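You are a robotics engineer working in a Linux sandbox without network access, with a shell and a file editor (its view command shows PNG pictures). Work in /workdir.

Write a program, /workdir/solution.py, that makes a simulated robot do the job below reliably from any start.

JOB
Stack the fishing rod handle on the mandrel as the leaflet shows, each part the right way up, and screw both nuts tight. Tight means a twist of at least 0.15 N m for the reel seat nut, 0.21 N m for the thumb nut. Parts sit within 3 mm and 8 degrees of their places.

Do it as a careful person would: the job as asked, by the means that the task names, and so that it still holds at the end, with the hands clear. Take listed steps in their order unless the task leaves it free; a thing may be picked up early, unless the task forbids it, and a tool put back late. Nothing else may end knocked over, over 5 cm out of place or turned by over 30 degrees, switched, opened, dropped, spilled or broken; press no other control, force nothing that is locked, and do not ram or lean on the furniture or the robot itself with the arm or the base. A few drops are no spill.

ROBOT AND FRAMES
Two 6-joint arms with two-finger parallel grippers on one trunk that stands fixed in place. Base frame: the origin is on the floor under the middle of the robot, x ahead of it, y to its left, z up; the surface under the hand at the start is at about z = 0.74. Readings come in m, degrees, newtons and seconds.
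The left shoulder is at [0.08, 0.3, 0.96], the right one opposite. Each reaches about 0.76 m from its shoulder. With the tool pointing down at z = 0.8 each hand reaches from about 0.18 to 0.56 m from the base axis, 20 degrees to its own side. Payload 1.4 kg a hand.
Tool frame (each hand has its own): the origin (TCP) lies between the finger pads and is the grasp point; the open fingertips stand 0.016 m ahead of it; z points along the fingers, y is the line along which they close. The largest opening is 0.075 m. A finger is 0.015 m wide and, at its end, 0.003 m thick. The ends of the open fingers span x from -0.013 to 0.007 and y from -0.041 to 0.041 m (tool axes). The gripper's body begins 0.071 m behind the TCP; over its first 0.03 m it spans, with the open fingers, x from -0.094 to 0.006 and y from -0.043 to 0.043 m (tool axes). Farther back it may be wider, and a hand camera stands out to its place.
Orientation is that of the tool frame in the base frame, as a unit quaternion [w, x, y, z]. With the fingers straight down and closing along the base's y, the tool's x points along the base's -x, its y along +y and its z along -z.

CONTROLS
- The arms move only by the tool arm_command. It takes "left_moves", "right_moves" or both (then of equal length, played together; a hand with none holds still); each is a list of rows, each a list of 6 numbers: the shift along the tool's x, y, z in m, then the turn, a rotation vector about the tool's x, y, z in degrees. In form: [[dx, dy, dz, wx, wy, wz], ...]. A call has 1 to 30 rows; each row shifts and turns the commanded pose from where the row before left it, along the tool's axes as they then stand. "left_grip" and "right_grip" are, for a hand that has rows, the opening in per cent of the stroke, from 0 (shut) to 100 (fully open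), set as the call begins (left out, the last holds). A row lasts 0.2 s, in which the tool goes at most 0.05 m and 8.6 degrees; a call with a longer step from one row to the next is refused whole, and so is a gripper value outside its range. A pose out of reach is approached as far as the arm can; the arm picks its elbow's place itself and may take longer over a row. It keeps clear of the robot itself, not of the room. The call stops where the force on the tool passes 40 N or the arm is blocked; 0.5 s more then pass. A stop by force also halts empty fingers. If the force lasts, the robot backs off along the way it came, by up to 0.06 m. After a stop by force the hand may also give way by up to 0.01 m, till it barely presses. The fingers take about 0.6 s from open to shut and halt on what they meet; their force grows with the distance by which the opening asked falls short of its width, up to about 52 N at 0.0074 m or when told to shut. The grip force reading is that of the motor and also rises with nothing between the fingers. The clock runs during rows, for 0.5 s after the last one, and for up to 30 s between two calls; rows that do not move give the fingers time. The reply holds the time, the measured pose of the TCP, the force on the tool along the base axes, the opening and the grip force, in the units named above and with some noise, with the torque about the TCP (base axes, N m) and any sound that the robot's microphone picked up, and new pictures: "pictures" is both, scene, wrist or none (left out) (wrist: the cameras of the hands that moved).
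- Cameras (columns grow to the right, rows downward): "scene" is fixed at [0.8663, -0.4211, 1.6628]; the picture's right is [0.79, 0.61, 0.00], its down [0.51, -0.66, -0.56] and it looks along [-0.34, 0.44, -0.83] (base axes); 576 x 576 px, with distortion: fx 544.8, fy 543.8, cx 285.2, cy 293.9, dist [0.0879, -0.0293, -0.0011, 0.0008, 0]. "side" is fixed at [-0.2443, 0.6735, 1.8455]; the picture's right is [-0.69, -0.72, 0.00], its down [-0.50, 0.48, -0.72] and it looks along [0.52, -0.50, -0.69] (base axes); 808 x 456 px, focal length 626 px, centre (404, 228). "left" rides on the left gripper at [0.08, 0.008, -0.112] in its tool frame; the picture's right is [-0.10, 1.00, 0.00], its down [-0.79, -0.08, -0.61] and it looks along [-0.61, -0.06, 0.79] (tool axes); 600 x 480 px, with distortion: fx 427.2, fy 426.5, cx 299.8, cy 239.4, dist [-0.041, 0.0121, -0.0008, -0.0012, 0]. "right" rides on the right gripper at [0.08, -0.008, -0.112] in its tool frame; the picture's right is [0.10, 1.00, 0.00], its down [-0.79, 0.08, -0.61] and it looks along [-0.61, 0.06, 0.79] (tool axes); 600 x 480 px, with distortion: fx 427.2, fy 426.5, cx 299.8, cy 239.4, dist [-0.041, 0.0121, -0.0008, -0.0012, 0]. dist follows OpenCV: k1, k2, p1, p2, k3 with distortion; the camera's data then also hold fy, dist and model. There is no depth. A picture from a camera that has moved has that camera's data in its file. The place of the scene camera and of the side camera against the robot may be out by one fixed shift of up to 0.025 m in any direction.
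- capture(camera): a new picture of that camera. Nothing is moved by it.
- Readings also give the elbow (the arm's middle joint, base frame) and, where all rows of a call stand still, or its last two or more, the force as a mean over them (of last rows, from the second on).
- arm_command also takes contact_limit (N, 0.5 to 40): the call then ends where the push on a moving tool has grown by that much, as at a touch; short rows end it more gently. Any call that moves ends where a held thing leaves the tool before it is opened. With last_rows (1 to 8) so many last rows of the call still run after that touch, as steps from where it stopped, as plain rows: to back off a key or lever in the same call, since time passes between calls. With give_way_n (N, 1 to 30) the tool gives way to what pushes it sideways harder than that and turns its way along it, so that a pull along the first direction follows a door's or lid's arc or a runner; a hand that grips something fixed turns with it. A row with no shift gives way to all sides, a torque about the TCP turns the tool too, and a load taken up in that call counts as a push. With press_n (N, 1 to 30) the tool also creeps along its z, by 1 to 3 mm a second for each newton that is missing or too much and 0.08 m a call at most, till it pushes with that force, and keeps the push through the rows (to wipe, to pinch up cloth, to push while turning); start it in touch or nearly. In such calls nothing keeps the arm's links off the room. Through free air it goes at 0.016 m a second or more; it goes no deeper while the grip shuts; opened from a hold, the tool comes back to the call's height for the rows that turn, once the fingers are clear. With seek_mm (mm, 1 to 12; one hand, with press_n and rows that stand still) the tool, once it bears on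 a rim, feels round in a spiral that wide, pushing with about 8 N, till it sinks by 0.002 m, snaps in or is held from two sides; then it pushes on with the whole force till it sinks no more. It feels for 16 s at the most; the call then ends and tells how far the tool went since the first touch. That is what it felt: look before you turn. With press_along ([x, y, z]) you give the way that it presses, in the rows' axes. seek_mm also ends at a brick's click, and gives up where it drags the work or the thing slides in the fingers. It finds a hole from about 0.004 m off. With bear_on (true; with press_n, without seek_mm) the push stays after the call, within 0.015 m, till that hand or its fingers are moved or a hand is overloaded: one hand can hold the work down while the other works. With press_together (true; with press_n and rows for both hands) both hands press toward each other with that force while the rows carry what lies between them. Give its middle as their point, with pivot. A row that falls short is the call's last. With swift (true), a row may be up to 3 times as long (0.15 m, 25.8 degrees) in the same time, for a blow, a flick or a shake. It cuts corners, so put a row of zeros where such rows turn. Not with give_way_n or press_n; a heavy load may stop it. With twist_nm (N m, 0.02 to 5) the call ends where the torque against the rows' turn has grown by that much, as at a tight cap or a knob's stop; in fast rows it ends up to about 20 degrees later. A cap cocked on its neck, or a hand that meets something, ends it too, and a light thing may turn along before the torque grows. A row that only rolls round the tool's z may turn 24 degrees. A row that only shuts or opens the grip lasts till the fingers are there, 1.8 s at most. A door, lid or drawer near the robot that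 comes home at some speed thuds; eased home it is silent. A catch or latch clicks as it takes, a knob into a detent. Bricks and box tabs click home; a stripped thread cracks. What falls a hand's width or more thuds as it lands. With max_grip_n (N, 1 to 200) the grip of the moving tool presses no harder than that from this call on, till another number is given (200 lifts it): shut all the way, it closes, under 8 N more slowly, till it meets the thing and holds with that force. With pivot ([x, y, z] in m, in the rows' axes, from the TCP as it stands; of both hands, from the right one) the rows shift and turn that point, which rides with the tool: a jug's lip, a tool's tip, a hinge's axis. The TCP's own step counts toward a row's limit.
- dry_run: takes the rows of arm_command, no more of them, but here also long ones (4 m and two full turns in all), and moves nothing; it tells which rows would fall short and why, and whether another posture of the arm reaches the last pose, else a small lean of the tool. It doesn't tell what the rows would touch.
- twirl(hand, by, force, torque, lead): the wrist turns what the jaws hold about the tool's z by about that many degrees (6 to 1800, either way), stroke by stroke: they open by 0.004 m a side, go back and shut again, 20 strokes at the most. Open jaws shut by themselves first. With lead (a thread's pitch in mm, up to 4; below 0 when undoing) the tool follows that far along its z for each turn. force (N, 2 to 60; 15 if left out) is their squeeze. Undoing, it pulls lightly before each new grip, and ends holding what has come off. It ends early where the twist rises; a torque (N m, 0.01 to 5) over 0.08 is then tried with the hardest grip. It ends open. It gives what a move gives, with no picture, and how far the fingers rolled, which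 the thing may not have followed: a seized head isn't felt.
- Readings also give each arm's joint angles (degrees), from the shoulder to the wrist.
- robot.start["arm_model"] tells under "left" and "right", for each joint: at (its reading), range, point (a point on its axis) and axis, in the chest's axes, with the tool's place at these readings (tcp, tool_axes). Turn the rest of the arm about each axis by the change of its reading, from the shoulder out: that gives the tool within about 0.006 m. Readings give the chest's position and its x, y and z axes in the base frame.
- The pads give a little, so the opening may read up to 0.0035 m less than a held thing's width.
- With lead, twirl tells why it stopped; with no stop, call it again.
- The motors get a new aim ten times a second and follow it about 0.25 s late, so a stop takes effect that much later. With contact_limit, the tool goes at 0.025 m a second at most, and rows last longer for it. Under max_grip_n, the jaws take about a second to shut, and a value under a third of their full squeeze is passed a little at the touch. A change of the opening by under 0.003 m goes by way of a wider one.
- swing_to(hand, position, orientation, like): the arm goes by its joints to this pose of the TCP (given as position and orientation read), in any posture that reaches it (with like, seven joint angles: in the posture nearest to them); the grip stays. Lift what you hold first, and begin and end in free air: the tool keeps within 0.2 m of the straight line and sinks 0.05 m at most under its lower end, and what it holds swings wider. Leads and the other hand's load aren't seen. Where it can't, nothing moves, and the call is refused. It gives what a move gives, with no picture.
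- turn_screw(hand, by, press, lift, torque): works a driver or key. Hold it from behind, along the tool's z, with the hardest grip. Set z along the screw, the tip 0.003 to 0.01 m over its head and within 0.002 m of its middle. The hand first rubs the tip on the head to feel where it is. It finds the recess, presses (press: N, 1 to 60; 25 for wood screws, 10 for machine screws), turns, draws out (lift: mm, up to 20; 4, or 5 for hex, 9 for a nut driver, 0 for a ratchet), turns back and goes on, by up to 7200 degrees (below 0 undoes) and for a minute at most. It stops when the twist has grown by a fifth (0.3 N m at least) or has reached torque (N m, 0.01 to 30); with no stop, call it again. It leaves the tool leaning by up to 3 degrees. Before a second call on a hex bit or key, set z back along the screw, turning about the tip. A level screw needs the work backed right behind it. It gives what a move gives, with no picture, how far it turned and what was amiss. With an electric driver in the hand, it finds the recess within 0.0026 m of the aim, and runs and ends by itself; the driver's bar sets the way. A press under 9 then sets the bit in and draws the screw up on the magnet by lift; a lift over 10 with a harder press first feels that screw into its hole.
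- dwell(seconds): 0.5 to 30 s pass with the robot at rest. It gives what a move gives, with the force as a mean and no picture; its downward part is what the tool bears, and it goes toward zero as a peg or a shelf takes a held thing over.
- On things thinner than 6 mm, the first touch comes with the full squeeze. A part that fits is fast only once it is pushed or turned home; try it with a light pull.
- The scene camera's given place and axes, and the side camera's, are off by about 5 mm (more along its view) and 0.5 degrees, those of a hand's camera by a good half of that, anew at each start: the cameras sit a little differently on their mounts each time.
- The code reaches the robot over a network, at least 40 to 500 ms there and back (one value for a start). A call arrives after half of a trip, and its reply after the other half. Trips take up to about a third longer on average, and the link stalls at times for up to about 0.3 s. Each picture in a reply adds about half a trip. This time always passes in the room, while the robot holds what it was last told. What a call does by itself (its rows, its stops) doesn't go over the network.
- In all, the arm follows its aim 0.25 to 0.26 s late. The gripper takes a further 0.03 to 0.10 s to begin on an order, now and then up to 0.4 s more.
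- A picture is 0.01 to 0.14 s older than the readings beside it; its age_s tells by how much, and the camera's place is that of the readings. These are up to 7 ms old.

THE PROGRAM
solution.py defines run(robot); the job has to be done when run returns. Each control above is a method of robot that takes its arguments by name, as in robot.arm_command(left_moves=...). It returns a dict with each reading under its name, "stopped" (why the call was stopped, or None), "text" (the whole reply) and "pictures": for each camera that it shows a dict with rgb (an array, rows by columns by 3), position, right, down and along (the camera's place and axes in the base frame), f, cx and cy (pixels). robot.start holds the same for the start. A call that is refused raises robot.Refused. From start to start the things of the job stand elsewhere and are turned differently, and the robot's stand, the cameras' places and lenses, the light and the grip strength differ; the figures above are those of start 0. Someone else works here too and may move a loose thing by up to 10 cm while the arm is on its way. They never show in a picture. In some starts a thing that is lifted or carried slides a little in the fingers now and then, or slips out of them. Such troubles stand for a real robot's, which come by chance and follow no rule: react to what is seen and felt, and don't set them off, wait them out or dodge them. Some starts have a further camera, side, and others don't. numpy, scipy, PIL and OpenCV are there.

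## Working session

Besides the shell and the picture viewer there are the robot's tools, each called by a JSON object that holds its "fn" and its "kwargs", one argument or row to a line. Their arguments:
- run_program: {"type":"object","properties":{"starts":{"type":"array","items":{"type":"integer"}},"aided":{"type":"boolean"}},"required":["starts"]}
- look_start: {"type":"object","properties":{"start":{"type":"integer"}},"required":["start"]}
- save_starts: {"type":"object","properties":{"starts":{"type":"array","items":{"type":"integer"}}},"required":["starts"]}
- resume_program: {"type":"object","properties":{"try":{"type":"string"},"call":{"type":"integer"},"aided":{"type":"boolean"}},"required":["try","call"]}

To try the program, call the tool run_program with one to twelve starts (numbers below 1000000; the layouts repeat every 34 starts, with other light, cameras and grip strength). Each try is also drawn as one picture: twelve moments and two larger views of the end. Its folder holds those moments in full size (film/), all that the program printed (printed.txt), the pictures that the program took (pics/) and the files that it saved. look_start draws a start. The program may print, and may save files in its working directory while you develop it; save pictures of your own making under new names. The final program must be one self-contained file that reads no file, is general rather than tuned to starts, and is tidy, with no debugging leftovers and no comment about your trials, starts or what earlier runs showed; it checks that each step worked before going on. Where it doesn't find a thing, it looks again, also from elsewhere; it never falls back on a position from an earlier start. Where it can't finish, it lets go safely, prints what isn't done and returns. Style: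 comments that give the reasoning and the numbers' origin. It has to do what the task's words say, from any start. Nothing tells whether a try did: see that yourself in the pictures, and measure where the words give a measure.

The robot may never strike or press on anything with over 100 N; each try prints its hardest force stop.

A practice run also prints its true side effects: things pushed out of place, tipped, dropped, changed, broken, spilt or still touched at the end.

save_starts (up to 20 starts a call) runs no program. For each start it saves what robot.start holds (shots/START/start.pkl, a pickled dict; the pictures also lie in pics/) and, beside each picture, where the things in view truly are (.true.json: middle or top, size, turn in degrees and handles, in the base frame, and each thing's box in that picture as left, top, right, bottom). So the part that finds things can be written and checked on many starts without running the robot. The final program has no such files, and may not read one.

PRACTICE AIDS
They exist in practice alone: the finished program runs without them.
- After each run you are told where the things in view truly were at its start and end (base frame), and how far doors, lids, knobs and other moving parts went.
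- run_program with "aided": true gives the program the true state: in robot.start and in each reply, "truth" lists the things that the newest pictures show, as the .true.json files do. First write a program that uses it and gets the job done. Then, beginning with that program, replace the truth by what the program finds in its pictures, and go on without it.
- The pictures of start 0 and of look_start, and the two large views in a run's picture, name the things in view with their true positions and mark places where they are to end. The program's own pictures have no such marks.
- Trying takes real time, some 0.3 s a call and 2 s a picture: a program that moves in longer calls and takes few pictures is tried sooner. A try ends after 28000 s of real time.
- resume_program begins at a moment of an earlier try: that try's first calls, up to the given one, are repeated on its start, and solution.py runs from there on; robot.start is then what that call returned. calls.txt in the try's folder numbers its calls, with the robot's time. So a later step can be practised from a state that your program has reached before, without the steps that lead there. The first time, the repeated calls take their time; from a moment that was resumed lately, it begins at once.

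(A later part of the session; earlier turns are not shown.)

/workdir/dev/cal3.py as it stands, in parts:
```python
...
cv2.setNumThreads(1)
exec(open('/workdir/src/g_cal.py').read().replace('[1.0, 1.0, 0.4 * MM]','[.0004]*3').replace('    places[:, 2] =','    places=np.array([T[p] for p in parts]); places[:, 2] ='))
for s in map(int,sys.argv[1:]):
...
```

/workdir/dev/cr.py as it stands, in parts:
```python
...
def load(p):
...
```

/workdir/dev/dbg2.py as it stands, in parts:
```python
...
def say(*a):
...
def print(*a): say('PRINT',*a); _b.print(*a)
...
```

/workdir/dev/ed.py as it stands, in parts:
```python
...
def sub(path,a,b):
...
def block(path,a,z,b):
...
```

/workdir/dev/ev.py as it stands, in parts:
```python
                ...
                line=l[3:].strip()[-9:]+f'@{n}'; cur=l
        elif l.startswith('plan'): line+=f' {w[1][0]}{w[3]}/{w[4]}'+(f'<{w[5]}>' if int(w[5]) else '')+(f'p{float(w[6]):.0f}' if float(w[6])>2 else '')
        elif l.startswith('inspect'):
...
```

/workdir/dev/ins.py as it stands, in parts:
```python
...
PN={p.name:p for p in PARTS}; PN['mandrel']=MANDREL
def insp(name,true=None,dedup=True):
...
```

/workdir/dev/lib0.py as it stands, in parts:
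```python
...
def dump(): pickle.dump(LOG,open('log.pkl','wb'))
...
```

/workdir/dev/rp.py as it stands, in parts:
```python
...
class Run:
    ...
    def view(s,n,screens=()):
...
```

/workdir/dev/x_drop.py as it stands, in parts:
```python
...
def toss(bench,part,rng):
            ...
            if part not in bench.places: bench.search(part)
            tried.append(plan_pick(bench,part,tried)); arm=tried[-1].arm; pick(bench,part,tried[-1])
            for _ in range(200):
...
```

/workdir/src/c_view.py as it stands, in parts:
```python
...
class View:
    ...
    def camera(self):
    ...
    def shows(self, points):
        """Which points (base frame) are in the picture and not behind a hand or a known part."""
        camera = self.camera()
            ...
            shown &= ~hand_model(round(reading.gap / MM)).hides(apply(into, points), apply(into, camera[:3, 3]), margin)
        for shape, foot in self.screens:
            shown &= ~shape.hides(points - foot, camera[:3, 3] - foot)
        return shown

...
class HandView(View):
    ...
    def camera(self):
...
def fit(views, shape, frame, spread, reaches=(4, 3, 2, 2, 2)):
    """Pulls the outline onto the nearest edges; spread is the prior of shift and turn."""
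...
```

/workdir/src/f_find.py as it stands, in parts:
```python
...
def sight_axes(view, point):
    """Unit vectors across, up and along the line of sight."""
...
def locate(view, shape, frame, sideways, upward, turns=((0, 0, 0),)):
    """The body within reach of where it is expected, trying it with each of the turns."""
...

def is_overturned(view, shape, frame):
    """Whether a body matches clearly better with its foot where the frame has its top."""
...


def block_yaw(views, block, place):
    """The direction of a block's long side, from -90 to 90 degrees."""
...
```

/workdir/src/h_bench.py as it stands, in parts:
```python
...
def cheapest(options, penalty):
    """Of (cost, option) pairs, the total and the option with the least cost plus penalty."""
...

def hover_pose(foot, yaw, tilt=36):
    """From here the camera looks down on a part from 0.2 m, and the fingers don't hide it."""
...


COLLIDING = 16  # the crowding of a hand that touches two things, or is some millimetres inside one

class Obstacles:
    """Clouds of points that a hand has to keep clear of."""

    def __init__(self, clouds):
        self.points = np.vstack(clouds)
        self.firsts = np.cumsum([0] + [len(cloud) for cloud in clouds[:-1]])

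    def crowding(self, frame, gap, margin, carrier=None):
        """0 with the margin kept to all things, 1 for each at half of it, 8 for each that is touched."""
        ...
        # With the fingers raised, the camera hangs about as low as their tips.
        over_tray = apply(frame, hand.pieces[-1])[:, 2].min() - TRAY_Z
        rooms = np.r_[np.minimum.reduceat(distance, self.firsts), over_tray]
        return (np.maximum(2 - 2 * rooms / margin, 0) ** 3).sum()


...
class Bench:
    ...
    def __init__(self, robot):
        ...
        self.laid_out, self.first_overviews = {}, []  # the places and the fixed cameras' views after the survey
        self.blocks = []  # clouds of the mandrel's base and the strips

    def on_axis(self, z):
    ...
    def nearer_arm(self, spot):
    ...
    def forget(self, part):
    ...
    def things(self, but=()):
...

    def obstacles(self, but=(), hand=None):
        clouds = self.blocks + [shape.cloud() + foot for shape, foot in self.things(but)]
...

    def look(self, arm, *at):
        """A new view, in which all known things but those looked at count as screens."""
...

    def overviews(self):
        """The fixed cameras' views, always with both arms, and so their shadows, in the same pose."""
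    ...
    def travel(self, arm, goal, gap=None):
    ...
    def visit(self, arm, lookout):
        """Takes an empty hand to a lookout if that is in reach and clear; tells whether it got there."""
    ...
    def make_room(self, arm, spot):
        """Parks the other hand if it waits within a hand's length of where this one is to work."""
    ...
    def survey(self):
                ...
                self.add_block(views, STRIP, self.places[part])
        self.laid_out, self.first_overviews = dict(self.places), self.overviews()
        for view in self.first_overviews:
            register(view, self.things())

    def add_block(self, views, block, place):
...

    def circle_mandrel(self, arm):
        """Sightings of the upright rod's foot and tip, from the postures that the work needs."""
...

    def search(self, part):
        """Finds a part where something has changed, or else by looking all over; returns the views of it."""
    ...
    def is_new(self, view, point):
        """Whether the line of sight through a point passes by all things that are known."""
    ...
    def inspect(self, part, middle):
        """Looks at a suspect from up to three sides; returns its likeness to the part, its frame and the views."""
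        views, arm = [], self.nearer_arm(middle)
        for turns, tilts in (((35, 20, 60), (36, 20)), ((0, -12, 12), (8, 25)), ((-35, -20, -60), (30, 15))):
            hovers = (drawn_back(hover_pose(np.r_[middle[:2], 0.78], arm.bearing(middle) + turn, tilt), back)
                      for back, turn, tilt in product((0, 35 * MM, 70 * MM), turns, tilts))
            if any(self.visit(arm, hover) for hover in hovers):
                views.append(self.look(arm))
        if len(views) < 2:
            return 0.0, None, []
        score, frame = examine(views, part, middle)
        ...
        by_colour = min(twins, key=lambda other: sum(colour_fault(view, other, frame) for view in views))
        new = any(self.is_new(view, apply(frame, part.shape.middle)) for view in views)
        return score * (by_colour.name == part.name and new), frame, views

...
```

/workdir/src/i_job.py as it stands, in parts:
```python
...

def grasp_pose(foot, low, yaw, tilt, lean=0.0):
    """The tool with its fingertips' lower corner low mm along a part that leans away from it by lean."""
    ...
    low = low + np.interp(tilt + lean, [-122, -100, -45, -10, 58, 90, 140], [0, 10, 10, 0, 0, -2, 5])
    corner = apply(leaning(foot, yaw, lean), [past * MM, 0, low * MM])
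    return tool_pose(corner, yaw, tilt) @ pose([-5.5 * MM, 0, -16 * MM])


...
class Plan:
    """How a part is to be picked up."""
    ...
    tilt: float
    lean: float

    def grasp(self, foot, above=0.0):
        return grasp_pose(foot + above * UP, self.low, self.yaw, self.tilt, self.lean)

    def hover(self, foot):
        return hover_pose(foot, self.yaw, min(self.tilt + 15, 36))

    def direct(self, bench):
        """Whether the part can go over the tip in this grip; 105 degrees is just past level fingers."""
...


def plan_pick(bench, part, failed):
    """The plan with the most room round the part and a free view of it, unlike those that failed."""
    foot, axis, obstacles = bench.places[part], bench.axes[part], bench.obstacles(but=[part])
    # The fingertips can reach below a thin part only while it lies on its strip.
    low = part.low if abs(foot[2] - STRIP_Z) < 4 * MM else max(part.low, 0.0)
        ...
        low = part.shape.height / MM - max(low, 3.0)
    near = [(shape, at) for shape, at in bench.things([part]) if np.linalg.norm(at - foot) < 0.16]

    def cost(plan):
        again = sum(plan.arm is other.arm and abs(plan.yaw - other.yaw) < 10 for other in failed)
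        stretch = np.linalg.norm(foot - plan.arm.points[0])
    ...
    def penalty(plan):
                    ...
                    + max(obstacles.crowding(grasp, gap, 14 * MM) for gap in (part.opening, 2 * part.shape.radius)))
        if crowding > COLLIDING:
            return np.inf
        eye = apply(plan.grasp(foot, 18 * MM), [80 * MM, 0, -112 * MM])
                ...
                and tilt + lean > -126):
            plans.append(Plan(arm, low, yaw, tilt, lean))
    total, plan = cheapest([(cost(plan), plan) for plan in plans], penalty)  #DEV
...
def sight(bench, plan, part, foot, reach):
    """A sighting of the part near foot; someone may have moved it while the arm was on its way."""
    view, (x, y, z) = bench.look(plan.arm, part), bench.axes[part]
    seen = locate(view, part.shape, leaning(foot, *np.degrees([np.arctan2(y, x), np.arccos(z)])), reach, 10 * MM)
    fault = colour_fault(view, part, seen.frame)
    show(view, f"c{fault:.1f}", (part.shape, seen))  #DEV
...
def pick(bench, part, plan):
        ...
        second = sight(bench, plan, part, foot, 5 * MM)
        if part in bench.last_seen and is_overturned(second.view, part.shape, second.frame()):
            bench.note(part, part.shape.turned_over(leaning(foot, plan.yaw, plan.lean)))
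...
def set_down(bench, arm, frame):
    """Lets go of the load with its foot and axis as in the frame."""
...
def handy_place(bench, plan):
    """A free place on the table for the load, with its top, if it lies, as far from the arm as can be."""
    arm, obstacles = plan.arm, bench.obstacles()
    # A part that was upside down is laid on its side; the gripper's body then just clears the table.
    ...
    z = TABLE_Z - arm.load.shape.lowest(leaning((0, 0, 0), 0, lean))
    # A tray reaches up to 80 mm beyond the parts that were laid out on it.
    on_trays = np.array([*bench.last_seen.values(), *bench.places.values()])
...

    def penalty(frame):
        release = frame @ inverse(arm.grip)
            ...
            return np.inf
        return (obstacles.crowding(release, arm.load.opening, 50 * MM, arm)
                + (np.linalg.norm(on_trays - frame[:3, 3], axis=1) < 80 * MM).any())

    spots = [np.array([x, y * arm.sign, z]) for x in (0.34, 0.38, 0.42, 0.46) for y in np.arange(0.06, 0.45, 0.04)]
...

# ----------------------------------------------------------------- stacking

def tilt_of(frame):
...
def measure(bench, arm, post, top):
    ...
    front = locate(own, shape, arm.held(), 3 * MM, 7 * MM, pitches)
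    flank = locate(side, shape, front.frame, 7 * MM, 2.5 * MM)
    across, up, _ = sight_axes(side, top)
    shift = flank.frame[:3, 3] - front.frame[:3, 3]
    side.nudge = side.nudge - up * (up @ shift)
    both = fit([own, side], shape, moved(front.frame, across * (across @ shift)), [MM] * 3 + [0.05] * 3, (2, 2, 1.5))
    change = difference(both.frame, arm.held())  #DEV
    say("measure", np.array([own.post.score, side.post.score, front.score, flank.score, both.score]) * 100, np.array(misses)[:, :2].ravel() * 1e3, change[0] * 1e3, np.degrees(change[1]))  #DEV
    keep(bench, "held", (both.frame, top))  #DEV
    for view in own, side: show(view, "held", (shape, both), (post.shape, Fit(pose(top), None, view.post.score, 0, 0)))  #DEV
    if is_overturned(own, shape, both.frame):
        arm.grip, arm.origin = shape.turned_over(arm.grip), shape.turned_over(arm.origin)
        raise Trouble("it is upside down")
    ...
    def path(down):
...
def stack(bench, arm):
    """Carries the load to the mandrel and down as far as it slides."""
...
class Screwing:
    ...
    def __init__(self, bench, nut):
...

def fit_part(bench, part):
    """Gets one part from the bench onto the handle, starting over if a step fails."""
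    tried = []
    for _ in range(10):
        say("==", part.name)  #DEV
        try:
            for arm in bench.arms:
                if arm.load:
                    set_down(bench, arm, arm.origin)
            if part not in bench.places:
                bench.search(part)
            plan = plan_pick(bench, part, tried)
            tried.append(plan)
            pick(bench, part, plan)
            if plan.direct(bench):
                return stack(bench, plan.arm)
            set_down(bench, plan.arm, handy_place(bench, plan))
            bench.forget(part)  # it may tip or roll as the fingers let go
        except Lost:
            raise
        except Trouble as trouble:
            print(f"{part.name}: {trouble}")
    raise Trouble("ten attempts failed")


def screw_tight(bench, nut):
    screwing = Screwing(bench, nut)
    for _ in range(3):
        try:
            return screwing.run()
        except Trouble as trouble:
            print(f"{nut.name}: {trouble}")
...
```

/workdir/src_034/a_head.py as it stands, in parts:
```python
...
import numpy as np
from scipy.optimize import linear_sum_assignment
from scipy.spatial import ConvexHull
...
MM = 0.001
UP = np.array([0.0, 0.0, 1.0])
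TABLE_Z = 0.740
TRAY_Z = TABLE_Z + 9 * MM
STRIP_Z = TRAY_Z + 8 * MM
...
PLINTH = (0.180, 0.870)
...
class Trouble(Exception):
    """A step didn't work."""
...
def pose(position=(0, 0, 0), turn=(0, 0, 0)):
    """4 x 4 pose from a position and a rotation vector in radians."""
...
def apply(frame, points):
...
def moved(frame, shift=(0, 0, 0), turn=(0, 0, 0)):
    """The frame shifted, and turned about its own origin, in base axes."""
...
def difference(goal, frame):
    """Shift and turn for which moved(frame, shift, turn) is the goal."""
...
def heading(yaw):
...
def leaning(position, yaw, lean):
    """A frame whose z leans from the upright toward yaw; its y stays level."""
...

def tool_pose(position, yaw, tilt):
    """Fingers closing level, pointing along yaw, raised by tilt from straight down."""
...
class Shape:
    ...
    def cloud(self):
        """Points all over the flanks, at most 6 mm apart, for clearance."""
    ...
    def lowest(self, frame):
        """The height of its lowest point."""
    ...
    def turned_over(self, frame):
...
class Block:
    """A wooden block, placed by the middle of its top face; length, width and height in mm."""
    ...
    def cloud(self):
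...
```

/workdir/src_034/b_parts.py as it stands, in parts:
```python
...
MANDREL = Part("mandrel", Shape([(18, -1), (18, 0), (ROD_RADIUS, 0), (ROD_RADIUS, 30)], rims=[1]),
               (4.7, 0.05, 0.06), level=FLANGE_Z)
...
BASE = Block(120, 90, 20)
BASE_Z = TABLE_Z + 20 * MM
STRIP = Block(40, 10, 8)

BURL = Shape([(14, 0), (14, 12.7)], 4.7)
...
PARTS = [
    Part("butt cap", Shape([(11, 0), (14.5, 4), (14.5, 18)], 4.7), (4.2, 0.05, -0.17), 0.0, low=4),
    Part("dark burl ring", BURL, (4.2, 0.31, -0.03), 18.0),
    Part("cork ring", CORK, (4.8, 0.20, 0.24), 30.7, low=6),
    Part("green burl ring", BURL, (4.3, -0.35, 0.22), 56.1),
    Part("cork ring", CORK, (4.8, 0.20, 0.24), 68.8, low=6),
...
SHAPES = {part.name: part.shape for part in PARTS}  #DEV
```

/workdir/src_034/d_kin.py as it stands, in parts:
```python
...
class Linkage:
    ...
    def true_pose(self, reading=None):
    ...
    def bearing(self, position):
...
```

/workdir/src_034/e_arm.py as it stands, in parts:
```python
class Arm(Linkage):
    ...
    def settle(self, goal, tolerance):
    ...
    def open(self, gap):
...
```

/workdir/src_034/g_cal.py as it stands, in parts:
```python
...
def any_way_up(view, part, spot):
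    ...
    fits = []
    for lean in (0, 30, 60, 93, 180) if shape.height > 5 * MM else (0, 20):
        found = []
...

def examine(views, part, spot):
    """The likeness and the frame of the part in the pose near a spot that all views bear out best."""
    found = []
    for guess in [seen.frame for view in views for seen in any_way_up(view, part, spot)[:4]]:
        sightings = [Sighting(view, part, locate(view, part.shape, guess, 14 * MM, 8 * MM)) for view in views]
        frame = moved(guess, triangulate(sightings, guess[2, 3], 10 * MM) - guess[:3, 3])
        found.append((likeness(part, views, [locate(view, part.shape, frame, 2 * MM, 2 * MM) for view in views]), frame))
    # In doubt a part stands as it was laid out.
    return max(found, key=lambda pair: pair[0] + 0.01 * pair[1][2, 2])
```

View /tmp/a.png

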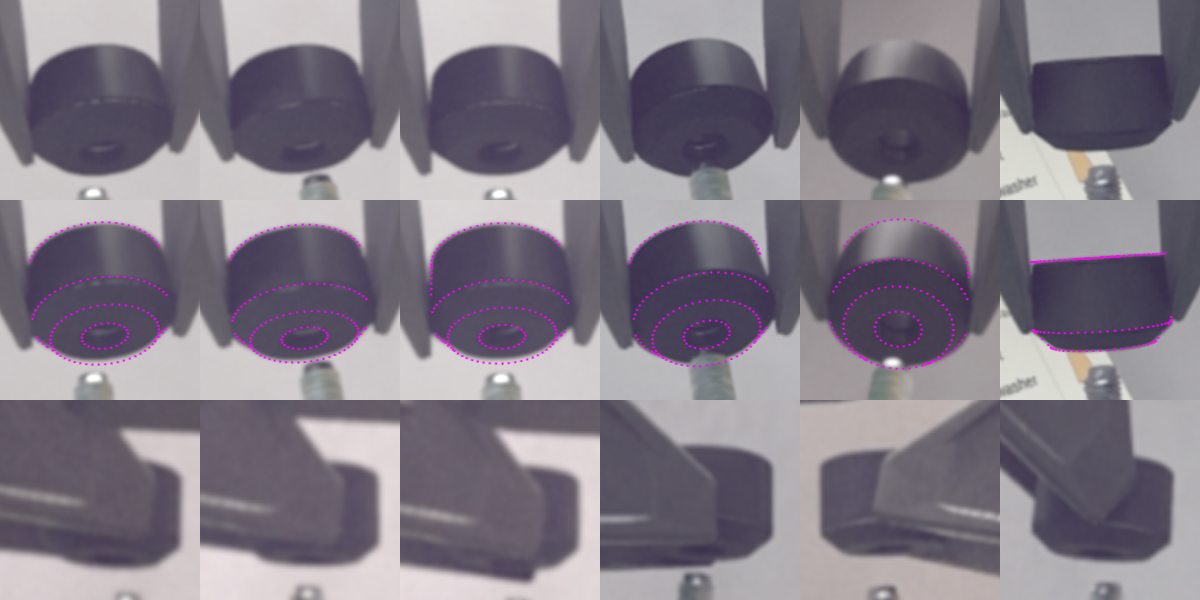

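```bash
cd /workdir/dev && cat > /tmp/t.py <<'E'
import sys; sys.path.insert(0,'/workdir/dev')
from ins import *
out=[]
def pair(V,sh,F,turns=((0,0,0),)):
    o=[]
    for v in V:
        G=locate(v,sh,F,7*MM,7*MM).frame
        o.append([(q.score,q.exactness,q.length) for q in(locate(v,sh,f,3*MM,7*MM) for f in (G,sh.turned_over(G)))])
    return o
for name in sys.argv[2:]:
    r=Run(name); caps=[i for i,l in enumerate(r.L) if l[0]=='capture']
    for tag,n,nm,data in r.K:
        if tag not in('held','foot') or SHAPES[nm].reversible or nm=='reel seat': continue
        sh=SHAPES[nm]; pl=[l.split() for k,m,p,l in r.events if k=='plan' and m<n][-1]; lean=int(pl[5]); yaw=int(pl[2])
        V=[r.view(i) for i in [c for c in caps if c<=n][-2:]]
        out.append((name,n,nm,tag,lean,pair(V,sh,data[0] if tag=='held' else leaning(data,yaw,lean))))
    if name>'035':
      for name,n,part,mid,views,t in insp(name,True):
        if part.shape.reversible: continue
        s,f=examine(views,part,mid); out.append((name,n,part.name,'exam',round(np.degrees(np.arccos(f[2,2]))),pair(views,part.shape,f)))
pickle.dump(out,open(sys.argv[1],'wb'))
E
export OMP_NUM_THREADS=1; time (python3 /tmp/t.py /tmp/o0 035_27 035_29 034_31 033_26 033_27 033_28 033_30 >/tmp/r0 2>&1 & python3 /tmp/t.py /tmp/o1 035_23 035_30 034_26 033_33 033_36 033_35 033_37 >/tmp/r1 2>&1; wait); cat /tmp/r0 /tmp/r1; cat > /tmp/u.py <<'E'
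import pickle,collections,numpy as np
for ch in(.6,.9):
  R=collections.defaultdict(list)
  for name,n,nm,tag,lean,P in pickle.load(open('/tmp/o0','rb'))+pickle.load(open('/tmp/o1','rb')):
    P=np.array(P); ev=((P[...,0]+P[...,1]-ch)/2*P[...,2]).sum(0)
    R[nm[-5:],tag].append((ev[1]-ev[0],name[2:],n,lean))
  print(ch)
  for k in sorted(R):
    v=sorted(R[k],reverse=True); print(*k,len(v),' '.join(f'{nm}@{n}<{l}>:{de:.0f}' for de,nm,n,l in v[:7] if de>-8),'| med %.0f'%(np.median([x[0] for x in v])))
E
python3 /tmp/u.py
```

```text
0.6
 hood exam 3 5_23@338<97>:10 | med -57
 hood foot 25  | med -76
 hood held 22  | med -27
b nut exam 7 5_30@1057<31>:76 | med -101
b nut foot 25 3_27@644<0>:56 5_30@1061<30>:15 5_27@732<-93>:13 | med -47
b nut held 26 3_27@657<0>:15 5_30@1071<30>:6 | med -81
check exam 5 5_30@804<34>:0 | med -110
check foot 26  | med -70
check held 12  | med -27
egrip exam 2  | med -134
egrip foot 18  | med -148
egrip held 11  | med -78
t cap exam 4  | med -87
t cap foot 25 4_31@104<-85>:38 | med -41
t cap held 19 4_31@96<95>:7 | med -45
0.9
 hood exam 3 5_23@338<97>:-1 | med -56
 hood foot 25  | med -77
 hood held 22 5_29@380<0>:-8 | med -26
b nut exam 7 5_30@1057<31>:42 | med -119
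b nut foot 25 3_27@644<0>:37 5_27@763<91>:6 5_30@1061<30>:4 5_27@712<90>:-7 5_30@1197<89>:-8 | med -65
b nut held 26 5_30@1071<30>:22 3_27@657<0>:18 | med -61
check exam 5 5_30@804<34>:-5 | med -109
check foot 26  | med -70
check held 12  | med -24
egrip exam 2  | med -134
egrip foot 18  | med -152
egrip held 11  | med -72
t cap exam 4  | med -102
t cap foot 25 4_31@104<-85>:16 4_26@147<96>:5 4_31@126<95>:-4 5_29@102<93>:-4 5_30@89<93>:-8 | med -41
t cap held 19 4_31@96<95>:15 4_31@165<95>:-6 | med -42
real	2m0.094s
user	3m43.564s
sys	0m4.149s
```

```bash
cd /workdir && python3 - <<'E'
import sys; sys.path.insert(0,'dev')
from ed import *
H,J,F,G='src/h_bench.py','src/i_job.py','src/f_find.py','src/g_cal.py'
block(F,'def is_overturned(','def block_yaw(','''def is_overturned(views, shape, frame):
    """Whether a body matches better, by 10 mm of outline, with its foot where the frame has its top."""
    def lead(view):
        near = locate(view, shape, frame, 7 * MM, 7 * MM).frame
        as_given, turned = (locate(view, shape, at, 3 * MM, 7 * MM) for at in (near, shape.turned_over(near)))
        return turned.evidence - as_given.evidence
    return not shape.reversible and sum(map(lead, views)) > 10


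''')
block(G,'def examine(',None,'''def examine(views, part, spot):
    """The likeness and the frame of the part in the pose near a spot that all views bear out best."""
    def borne_out(guess):
        sightings = [Sighting(view, part, locate(view, part.shape, guess, 14 * MM, 8 * MM)) for view in views]
        frame = moved(guess, triangulate(sightings, guess[2, 3], 10 * MM) - guess[:3, 3])
        return likeness(part, views, [locate(view, part.shape, frame, 2 * MM, 2 * MM) for view in views]), frame

    found = [borne_out(seen.frame) for view in views for seen in any_way_up(view, part, spot)[:4]]
    # In doubt a part stands as it was laid out.
    best = max(found, key=lambda pair: pair[0] + 0.01 * pair[1][2, 2])
    return borne_out(part.shape.turned_over(best[1])) if is_overturned(views, part.shape, best[1]) else best
''')
sub(G,'else (0, 20):','else (0, 20, 40):')
sub(J,'if part in bench.last_seen and is_overturned(second.view, part.shape, second.frame()):','if part in bench.last_seen and is_overturned([first.view, second.view], part.shape, second.frame()):')
sub(J,'if is_overturned(own, shape, both.frame):','if is_overturned([own, side], shape, both.frame):')
block(J,'''    flank = locate(side, shape, front.frame, 7 * MM, 2.5 * MM)''','''    change = difference(both.frame''','''    flank = locate(side, shape, front.frame, 7 * MM, 2.5 * MM)
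    # Level fingers are far from the postures of the calibration, and the arm may be out by a centimetre.
    if tilt_of(arm.true_pose()) > 70:
        farther = locate(side, shape, front.frame, 15 * MM, 7 * MM)
        flank = farther if farther.score > flank.score + 0.1 else flank
    across, up, _ = sight_axes(side, top)
    shift, ray = flank.frame[:3, 3] - front.frame[:3, 3], sight_axes(own, top)[2]
    deeper = ray * (across @ shift) / (across @ ray)
    side.nudge = side.nudge - up * (up @ (shift - deeper))
    both = fit([own, side], shape, moved(front.frame, deeper), [MM] * 3 + [0.05] * 3, (2, 2, 1.5))
''')
# trays
sub('src/b_parts.py','STRIP = Block(40, 10, 8)\n','TRAY = Block(198, 148, 9)\nSTRIP = Block(40, 10, 8)\n')
sub('src/a_head.py','from scipy.optimize','from scipy.cluster.hierarchy import fclusterdata\nfrom scipy.optimize')
sub(H,'''        self.laid_out, self.first_overviews = dict(self.places), self.overviews()
''','''        self.add_trays(views)
        self.laid_out, self.first_overviews = dict(self.places), self.overviews()
''')
sub(H,'''    def circle_mandrel(''','''    def add_trays(self, views):
        """The parts on a tray stand round its middle, less than 0.1 m from each other."""
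        raised = np.float32([self.places[part][:2] for part in PARTS if self.places[part][2] > TRAY_Z - 4 * MM])
        groups = fclusterdata(raised, 0.1, "distance")
        for group in set(groups):
            self.add_block(views, TRAY, np.r_[cv2.minAreaRect(raised[groups == group])[0], TRAY_Z])

    def circle_mandrel(''')
sub(H,"# clouds of the mandrel's base and the strips","# clouds of the tops of the mandrel's base, the strips and the trays")
block(H,'    def obstacles(','    def look(','''    def obstacles(self, but=(), hand=None, floor=TRAY_Z):
        """All that stands out above a floor, save some things, and perhaps a hand."""
        clouds = [top for top in self.blocks if top[0, 2] > floor + 2 * MM]
        clouds += [shape.cloud() + foot for shape, foot in self.things(but)]
        return Obstacles(clouds + ([hand.cloud()] if hand else []))

''')
sub(J,'''    foot, axis, obstacles = bench.places[part], bench.axes[part], bench.obstacles(but=[part])
''','''    foot, axis = bench.places[part], bench.axes[part]
''')
sub(J,'''    near = [(shape, at) for''','''    obstacles = bench.obstacles([part], floor=part.shape.lowest(with_axis(foot, axis)) + min(low, 0) * MM)
    back = 30 * MM * (np.linalg.norm(foot - bench.places[MANDREL]) < 0.09)
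    near = [(shape, at) for''')
sub(J,'Plan(arm, low, yaw, tilt, lean))','Plan(arm, low, yaw, tilt, lean, back))')
sub(J,'''    lean: float
''','''    lean: float
    back: float  # how much farther off the hand hovers, to keep clear of the rod
''')
sub(J,'''        return hover_pose(foot, self.yaw, min(self.tilt + 15, 36))
''','''        """From here the camera looks down on the part from 0.2 m, and the fingers don't hide it."""
        position = foot - (35 * MM + self.back) * heading(self.yaw) + 80 * MM * UP
        return tool_pose(position, self.yaw, min(self.tilt + 15, 36))
''')
block(H,'def hover_pose(','COLLIDING = 16','')
sub(J,'''    view, (x, y, z) = bench.look(plan.arm, part), bench.axes[part]
    seen = locate(view, part.shape, leaning(foot, *np.degrees([np.arctan2(y, x), np.arccos(z)])), reach, 10 * MM)
''','''    view = bench.look(plan.arm, part)
    seen = locate(view, part.shape, with_axis(foot, bench.axes[part]), reach, 10 * MM)
''')
sub('src/a_head.py','def tool_pose(','''def with_axis(position, axis):
    return leaning(position, *np.degrees([np.arctan2(axis[1], axis[0]), np.arctan2(np.hypot(*axis[:2]), axis[2])]))


def tool_pose(''')
sub(J,'again = sum(plan.arm is other.arm and abs(plan.yaw - other.yaw) < 10 for other in failed)','again = sum(max(1 - abs(plan.yaw - other.yaw) / 30, 0) for other in failed)')
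block(J,'    # A tray reaches up to 80 mm','    def penalty(frame):','\n')
sub(J,'arm, obstacles = plan.arm, bench.obstacles()','arm, obstacles = plan.arm, bench.obstacles(floor=TABLE_Z)')
sub(J,'''        return (obstacles.crowding(release, arm.load.opening, 50 * MM, arm)
                + (np.linalg.norm(on_trays - frame[:3, 3], axis=1) < 80 * MM).any())
''','''        return obstacles.crowding(release, arm.load.opening, 50 * MM, arm)
''')
block(H,'''        views, arm = [], self.nearer_arm(middle)''','''        if len(views) < 2:''','''        views, arm = [], self.nearer_arm(middle)
        for turns, tilts in ((40, 25, 60), (30, 45, 15)), ((0, -12, 12), (8, 25, 45)), ((-40, -25, -60), (30, 45, 15)):
            # With the fingers pointing at it from this far, it shows in the free half of the picture.
            lookouts = (tool_pose(middle, arm.bearing(middle) + turn, tilt) @ pose(-off * UP)
                        for turn, tilt, off in product(turns, tilts, (0.1, 0.15)))
            if any(self.visit(arm, lookout) for lookout in lookouts):
                views.append(self.look(arm))
''')
sub(H,'''        new = any(self.is_new(view, apply(frame, part.shape.middle)) for view in views)
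        return score * (by_colour.name == part.name and new), frame, views''','''        return score * (by_colour.name == part.name), frame, views''')
sub('src/c_view.py','''        for shape, foot in self.screens:
''','''        if camera[0, 3] < PLINTH[0]:
            (ahead, _, up), (edge, height) = (points - camera[:3, 3]).T, PLINTH - camera[:3:2, 3]
            shown &= up * edge > ahead * height
        for shape, foot in self.screens:
''')
sub('src/c_view.py','not behind a hand or a known part."""','not behind the robot or a known part."""')
E
cat > /tmp/t.py <<'E'
import sys; sys.path.insert(0,'/workdir/dev')
from ins import *
import rp,time
rp.say=lambda *a: print('   ',*a) if a[0]=='plan' else None
def bench_of(name):
    r=Run(name); b=r.b; left=list(PARTS)
    for n,f in r.P:
        if n!='mandrel': p=[q for q in left if q.name==n][0]; left.remove(p); b.places[p]=f
    for p in left: b.places[p]=np.array([t['centre'] for l in r.L[:70] for t in l[2].get('truth',[]) if t['name']==p.name][0])-p.shape.middle
    views=[r.view(i) for i in [i for i,l in enumerate(r.L) if l[0]=='capture'][:16]]
    b.add_block(views,BASE,b.on_axis(BASE_Z))
    for p in PARTS:
        if p.level==STRIP_Z: b.add_block(views,STRIP,b.places[p])
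    t=time.time(); b.add_trays(views); print(name,'trays %.0fs'%(time.time()-t),[(np.round(cv2.minAreaRect(np.float32(c[:,:2]))[0],3).tolist(),round(cv2.minAreaRect(np.float32(c[:,:2]))[2])) for c in b.blocks[3:]])
    return b
if __name__=='__main__':
  for name,cases in(('035_27',[('green burl ring',(.46,.044,.76),UP),('cushion ring',(.328,-.224,.74),UP)]),('035_23',[('winding check',(.413,-.313,.74),UP)]),('035_30',[('sliding hood',(.442,.042,.752),heading(130))])):
    b=bench_of(name)
    for n,f,ax in cases:
        p=PN[n]; f=np.array(f); b.forget(p); arm=b.nearer_arm(f); O=b.obstacles()
        print(n,[next(((turn,tilt,off) for turn,tilt,off in product(turns,tilts,(.1,.15)) for L in [tool_pose(f,arm.bearing(f)+turn,tilt)@pose(-off*UP)] if arm.reaches(L) and not O.crowding(L,arm.WIDEST,25*MM)),None) for turns,tilts in(((40,25,60),(30,45,15)),((0,-12,12),(8,25,45)),((-40,-25,-60),(30,45,15)))])
        b.places[p]=f; b.axes[p]=ax; tried=[]
        for _ in range(2): tried.append(plan_pick(b,p,tried))
E
cp /tmp/t.py dev/bo.py; cd dev; OMP_NUM_THREADS=1 python3 bo.py
```

```text
035_27 trays 4s [([0.418, -0.209], 84), ([0.575, 0.308], 21)]
green burl ring [(40, 45, 0.1), (0, 45, 0.15), (-40, 45, 0.15)]
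    plan right 23 -18 52 0 0.23
    plan left -15 18 55 0 0.67
cushion ring [(40, 30, 0.1), (0, 8, 0.1), (-40, 30, 0.1)]
    plan right -68 -84 49 0 10.15
    plan right -8 -24 10 0 10.41
035_23 trays 4s [([0.498, -0.223], 69), ([0.495, 0.336], 90)]
winding check [(40, 30, 0.1), (0, 8, 0.1), (-40, 30, 0.1)]
    plan right 70 72 49 0 0.6
    plan right 70 72 49 0 0.6
035_30 trays 4s [([0.465, -0.191], 6), ([0.42, 0.305], 9)]
sliding hood [(40, 45, 0.15), (0, 45, 0.15), (-40, 45, 0.15)]Traceback (most recent call last):
  File "/workdir/dev/bo.py", line 23, in <module>
    for _ in range(2): tried.append(plan_pick(b,p,tried))
                                    ~~~~~~~~~^^^^^^^^^^^
  File "/workdir/src/i_job.py", line 81, in plan_pick
    total, plan = cheapest([(cost(plan), plan) for plan in plans], penalty)  #DEV
                  ~~~~~~~~^^^^^^^^^^^^^^^^^^^^^^^^^^^^^^^^^^^^^^^^^^^^^^^^^
  File "/workdir/src/h_bench.py", line 13, in cheapest
    raise Trouble("there is no free way within reach")
rp.Trouble: there is no free way within reach
```

```bash
cd /workdir && cat runs/033_*/out.txt runs/022_*/out.txt runs/020_*/out.txt | awk '/^==/{p=$2$3} /^plan/{print $NF,p,$0}' | sort -rn | head -14 | cut -c1-60 | tr '\n' ';'; python3 - <<'E'
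import sys; sys.path.insert(0,'/workdir/dev')
from ed import *
H,J='/workdir/src/h_bench.py','/workdir/src/i_job.py'
sub(H,'''    def __init__(self, clouds):
        self.points = np.vstack(clouds)
''','''    def __init__(self, clouds, floor):
        self.points, self.floor = np.vstack(clouds), floor
''')
sub(H,'''        over_tray = apply(frame, hand.pieces[-1])[:, 2].min() - TRAY_Z
        rooms = np.r_[np.minimum.reduceat(distance, self.firsts), over_tray]
''','''        over_floor = apply(frame, hand.pieces[-1])[:, 2].min() - self.floor
        rooms = np.r_[np.minimum.reduceat(distance, self.firsts), over_floor]
''')
sub(H,"return Obstacles(clouds + ([hand.cloud()] if hand else []))","return Obstacles(clouds + ([hand.cloud()] if hand else []), min(floor, TRAY_Z))")
sub(J,'def plan_pick(bench, part, failed):','def plan_pick(bench, part, failed, most_crowding):')
sub(J,'        if crowding > COLLIDING:\n','        if crowding > most_crowding:\n')
sub(J,'''# ----------------------------------------------------------------- stacking
''','''def rake(bench, part):
    """Draws a part that the fingers can't get round 35 mm into the open, with their shut tips."""
    shape, frame = part.shape, with_axis(bench.places[part], bench.axes[part])
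    obstacles, middle = bench.obstacles([part], floor=shape.lowest(frame)), apply(frame, shape.middle)

    def room(way):
        return sum(np.linalg.norm((obstacles.points - middle - far * MM * way)[:, :2], axis=1).min() for far in (10, 35))

    way = max(map(heading, range(0, 360, 15)), key=room)
    # The tips' corner goes 3 mm into the bore of a standing part, or behind the ridge of a lying one.
    if abs(frame[2, 2]) > 0.6:
        corner = middle + shape.height / 2 * np.sign(frame[2, 2]) * frame[:3, 2] - 3 * MM * UP
    else:
        corner = middle + shape.radius * (0.7 * UP - 0.5 * way)

    def stroke(arm, turn, tilt):
        start = with_corner(corner, arm.bearing(corner) + turn, tilt)
        return [moved(start, (far * way + up * UP) * MM) for far, up in ((0, 50), (0, 12), (0, 0), (35, 0), (35, 50))]

    def penalty(option):
        stops = stroke(*option)
        crowding = max(obstacles.crowding(stop, 0.0, 14 * MM) for stop in stops)
        return crowding if crowding < COLLIDING and option[0].reaches(*stops[::2]) else np.inf

    options = product(bench.arms, range(-60, 61, 15), (10, 30, 45, 55))
    arm, *slant = cheapest([(abs(option[1]) / 100 + abs(option[2] - 35) / 50, option) for option in options], penalty)[1]
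    say("plan rake", arm.side, slant, way)  #DEV
    above, near, *drawing, clear = stroke(arm, *slant)
    bench.make_room(arm, corner)
    bench.travel(arm, above, 0.0)
    bench.forget(part)
    arm.settle(near, 1.5 * MM)
    arm.move(*drawing, step=3 * MM)
    arm.move(clear, step=15 * MM)


# ----------------------------------------------------------------- stacking
''')
sub(J,'''    corner = apply(leaning(foot, yaw, lean), [past * MM, 0, low * MM])
    return tool_pose(corner, yaw, tilt) @ pose([-5.5 * MM, 0, -16 * MM])
''','''    return with_corner(apply(leaning(foot, yaw, lean), [past * MM, 0, low * MM]), yaw, tilt)
''')
sub(J,'''def grasp_pose(''','''def with_corner(corner, yaw, tilt):
    """The tool's pose from that of the fingertips' lower corner, 16 mm ahead of the TCP and 5.5 mm aside."""
    return tool_pose(corner, yaw, tilt) @ pose([-5.5 * MM, 0, -16 * MM])


def grasp_pose(''')
block(J,'def fit_part(','def screw_tight(','''def fit_part(bench, part):
    """Gets one part from the bench onto the handle, starting over if a step fails."""
    tried = []
    for attempt in range(15):
        say("==", part.name)  #DEV
        try:
            for arm in bench.arms:
                if arm.load:
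                    set_down(bench, arm, arm.origin)
            if part not in bench.places:
                bench.search(part)
            try:
                # At first the fingers may not touch anything else; if raking is no help, they may graze it.
                plan = plan_pick(bench, part, tried, min(6.5 + 1.5 * attempt, COLLIDING))
            except Trouble:
                rake(bench, part)
                continue
            tried.append(plan)
            pick(bench, part, plan)
            if plan.direct(bench):
                return stack(bench, plan.arm)
            set_down(bench, plan.arm, handy_place(bench, plan))
            bench.forget(part)  # it may tip or roll as the fingers let go
        except Lost:
            raise
        except Trouble as trouble:
            print(f"{part.name}: {trouble}")
    raise Trouble("all attempts failed")


''')
sub('/workdir/dev/bo.py',"for _ in range(2): tried.append(plan_pick(b,p,tried))","""b.make_room=b.travel=lambda *a: None
        for a in b.arms: a.settle=a.move=lambda *g,**k: None
        try: plan_pick(b,p,tried,8)
        except Trouble: rake(b,p)""")
sub('/workdir/dev/bo.py',"a[0]=='plan'","a[0].startswith('plan')")
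sub('/workdir/dev/x_drop.py',"plan_pick(bench,part,tried)","plan_pick(bench,part,tried,8)")
sub('/workdir/dev/ev.py',"        elif l.startswith('plan'):","        elif l.startswith('plan rake'): line+=f' RAKE{n}'\n        elif l.startswith('plan'):")
sub('/workdir/dev/sl.py',"        elif l.startswith('plan'):","        elif l.startswith('plan rake'): line+=' RAKE'\n        elif l.startswith('plan'):")
E
cd /workdir/dev; OMP_NUM_THREADS=1 python3 bo.py | grep -v trays
```

```text
627.84 windingcheck plan right -19 -54 55 61 627.84;627.84 windingcheck plan right -19 -54 55 61 627.84;627.84 windingcheck plan right -19 -54 55 61 627.84;627.84 windingcheck plan right -19 -54 55 61 627.84;626.89 windingcheck plan left -18 12 55 61 626.89;626.89 windingcheck plan left -18 12 55 61 626.89;626.89 windingcheck plan left -18 12 55 61 626.89;626.89 windingcheck plan left -18 12 55 61 626.89;626.89 windingcheck plan left -18 12 55 61 626.89;600.43 thumbnut plan left 13 42 49 28 600.43;600.43 thumbnut plan left 13 42 49 28 600.43;565.18 thumbnut plan right 17 -18 40 28 565.18;565.18 thumbnut plan right 17 -18 40 28 565.18;43.55 thumbnut plan left 3 36 55 -95 43.55;green burl ring [(40, 45, 0.1), (0, 45, 0.15), (-40, 45, 0.15)]
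    plan right 23 -18 52 0 0.23
cushion ring [(40, 30, 0.1), (0, 8, 0.1), (-40, 30, 0.1)]
    plan right -8 -24 10 0 10.41
winding check [(40, 30, 0.1), (0, 8, 0.1), (-40, 30, 0.1)]
    plan right 70 72 52 0 0.49
sliding hood [(40, 45, 0.15), (0, 45, 0.15), (-40, 45, 0.15)]
    plan rake right [15, 55] [-0.5   -0.866  0.   ]
```

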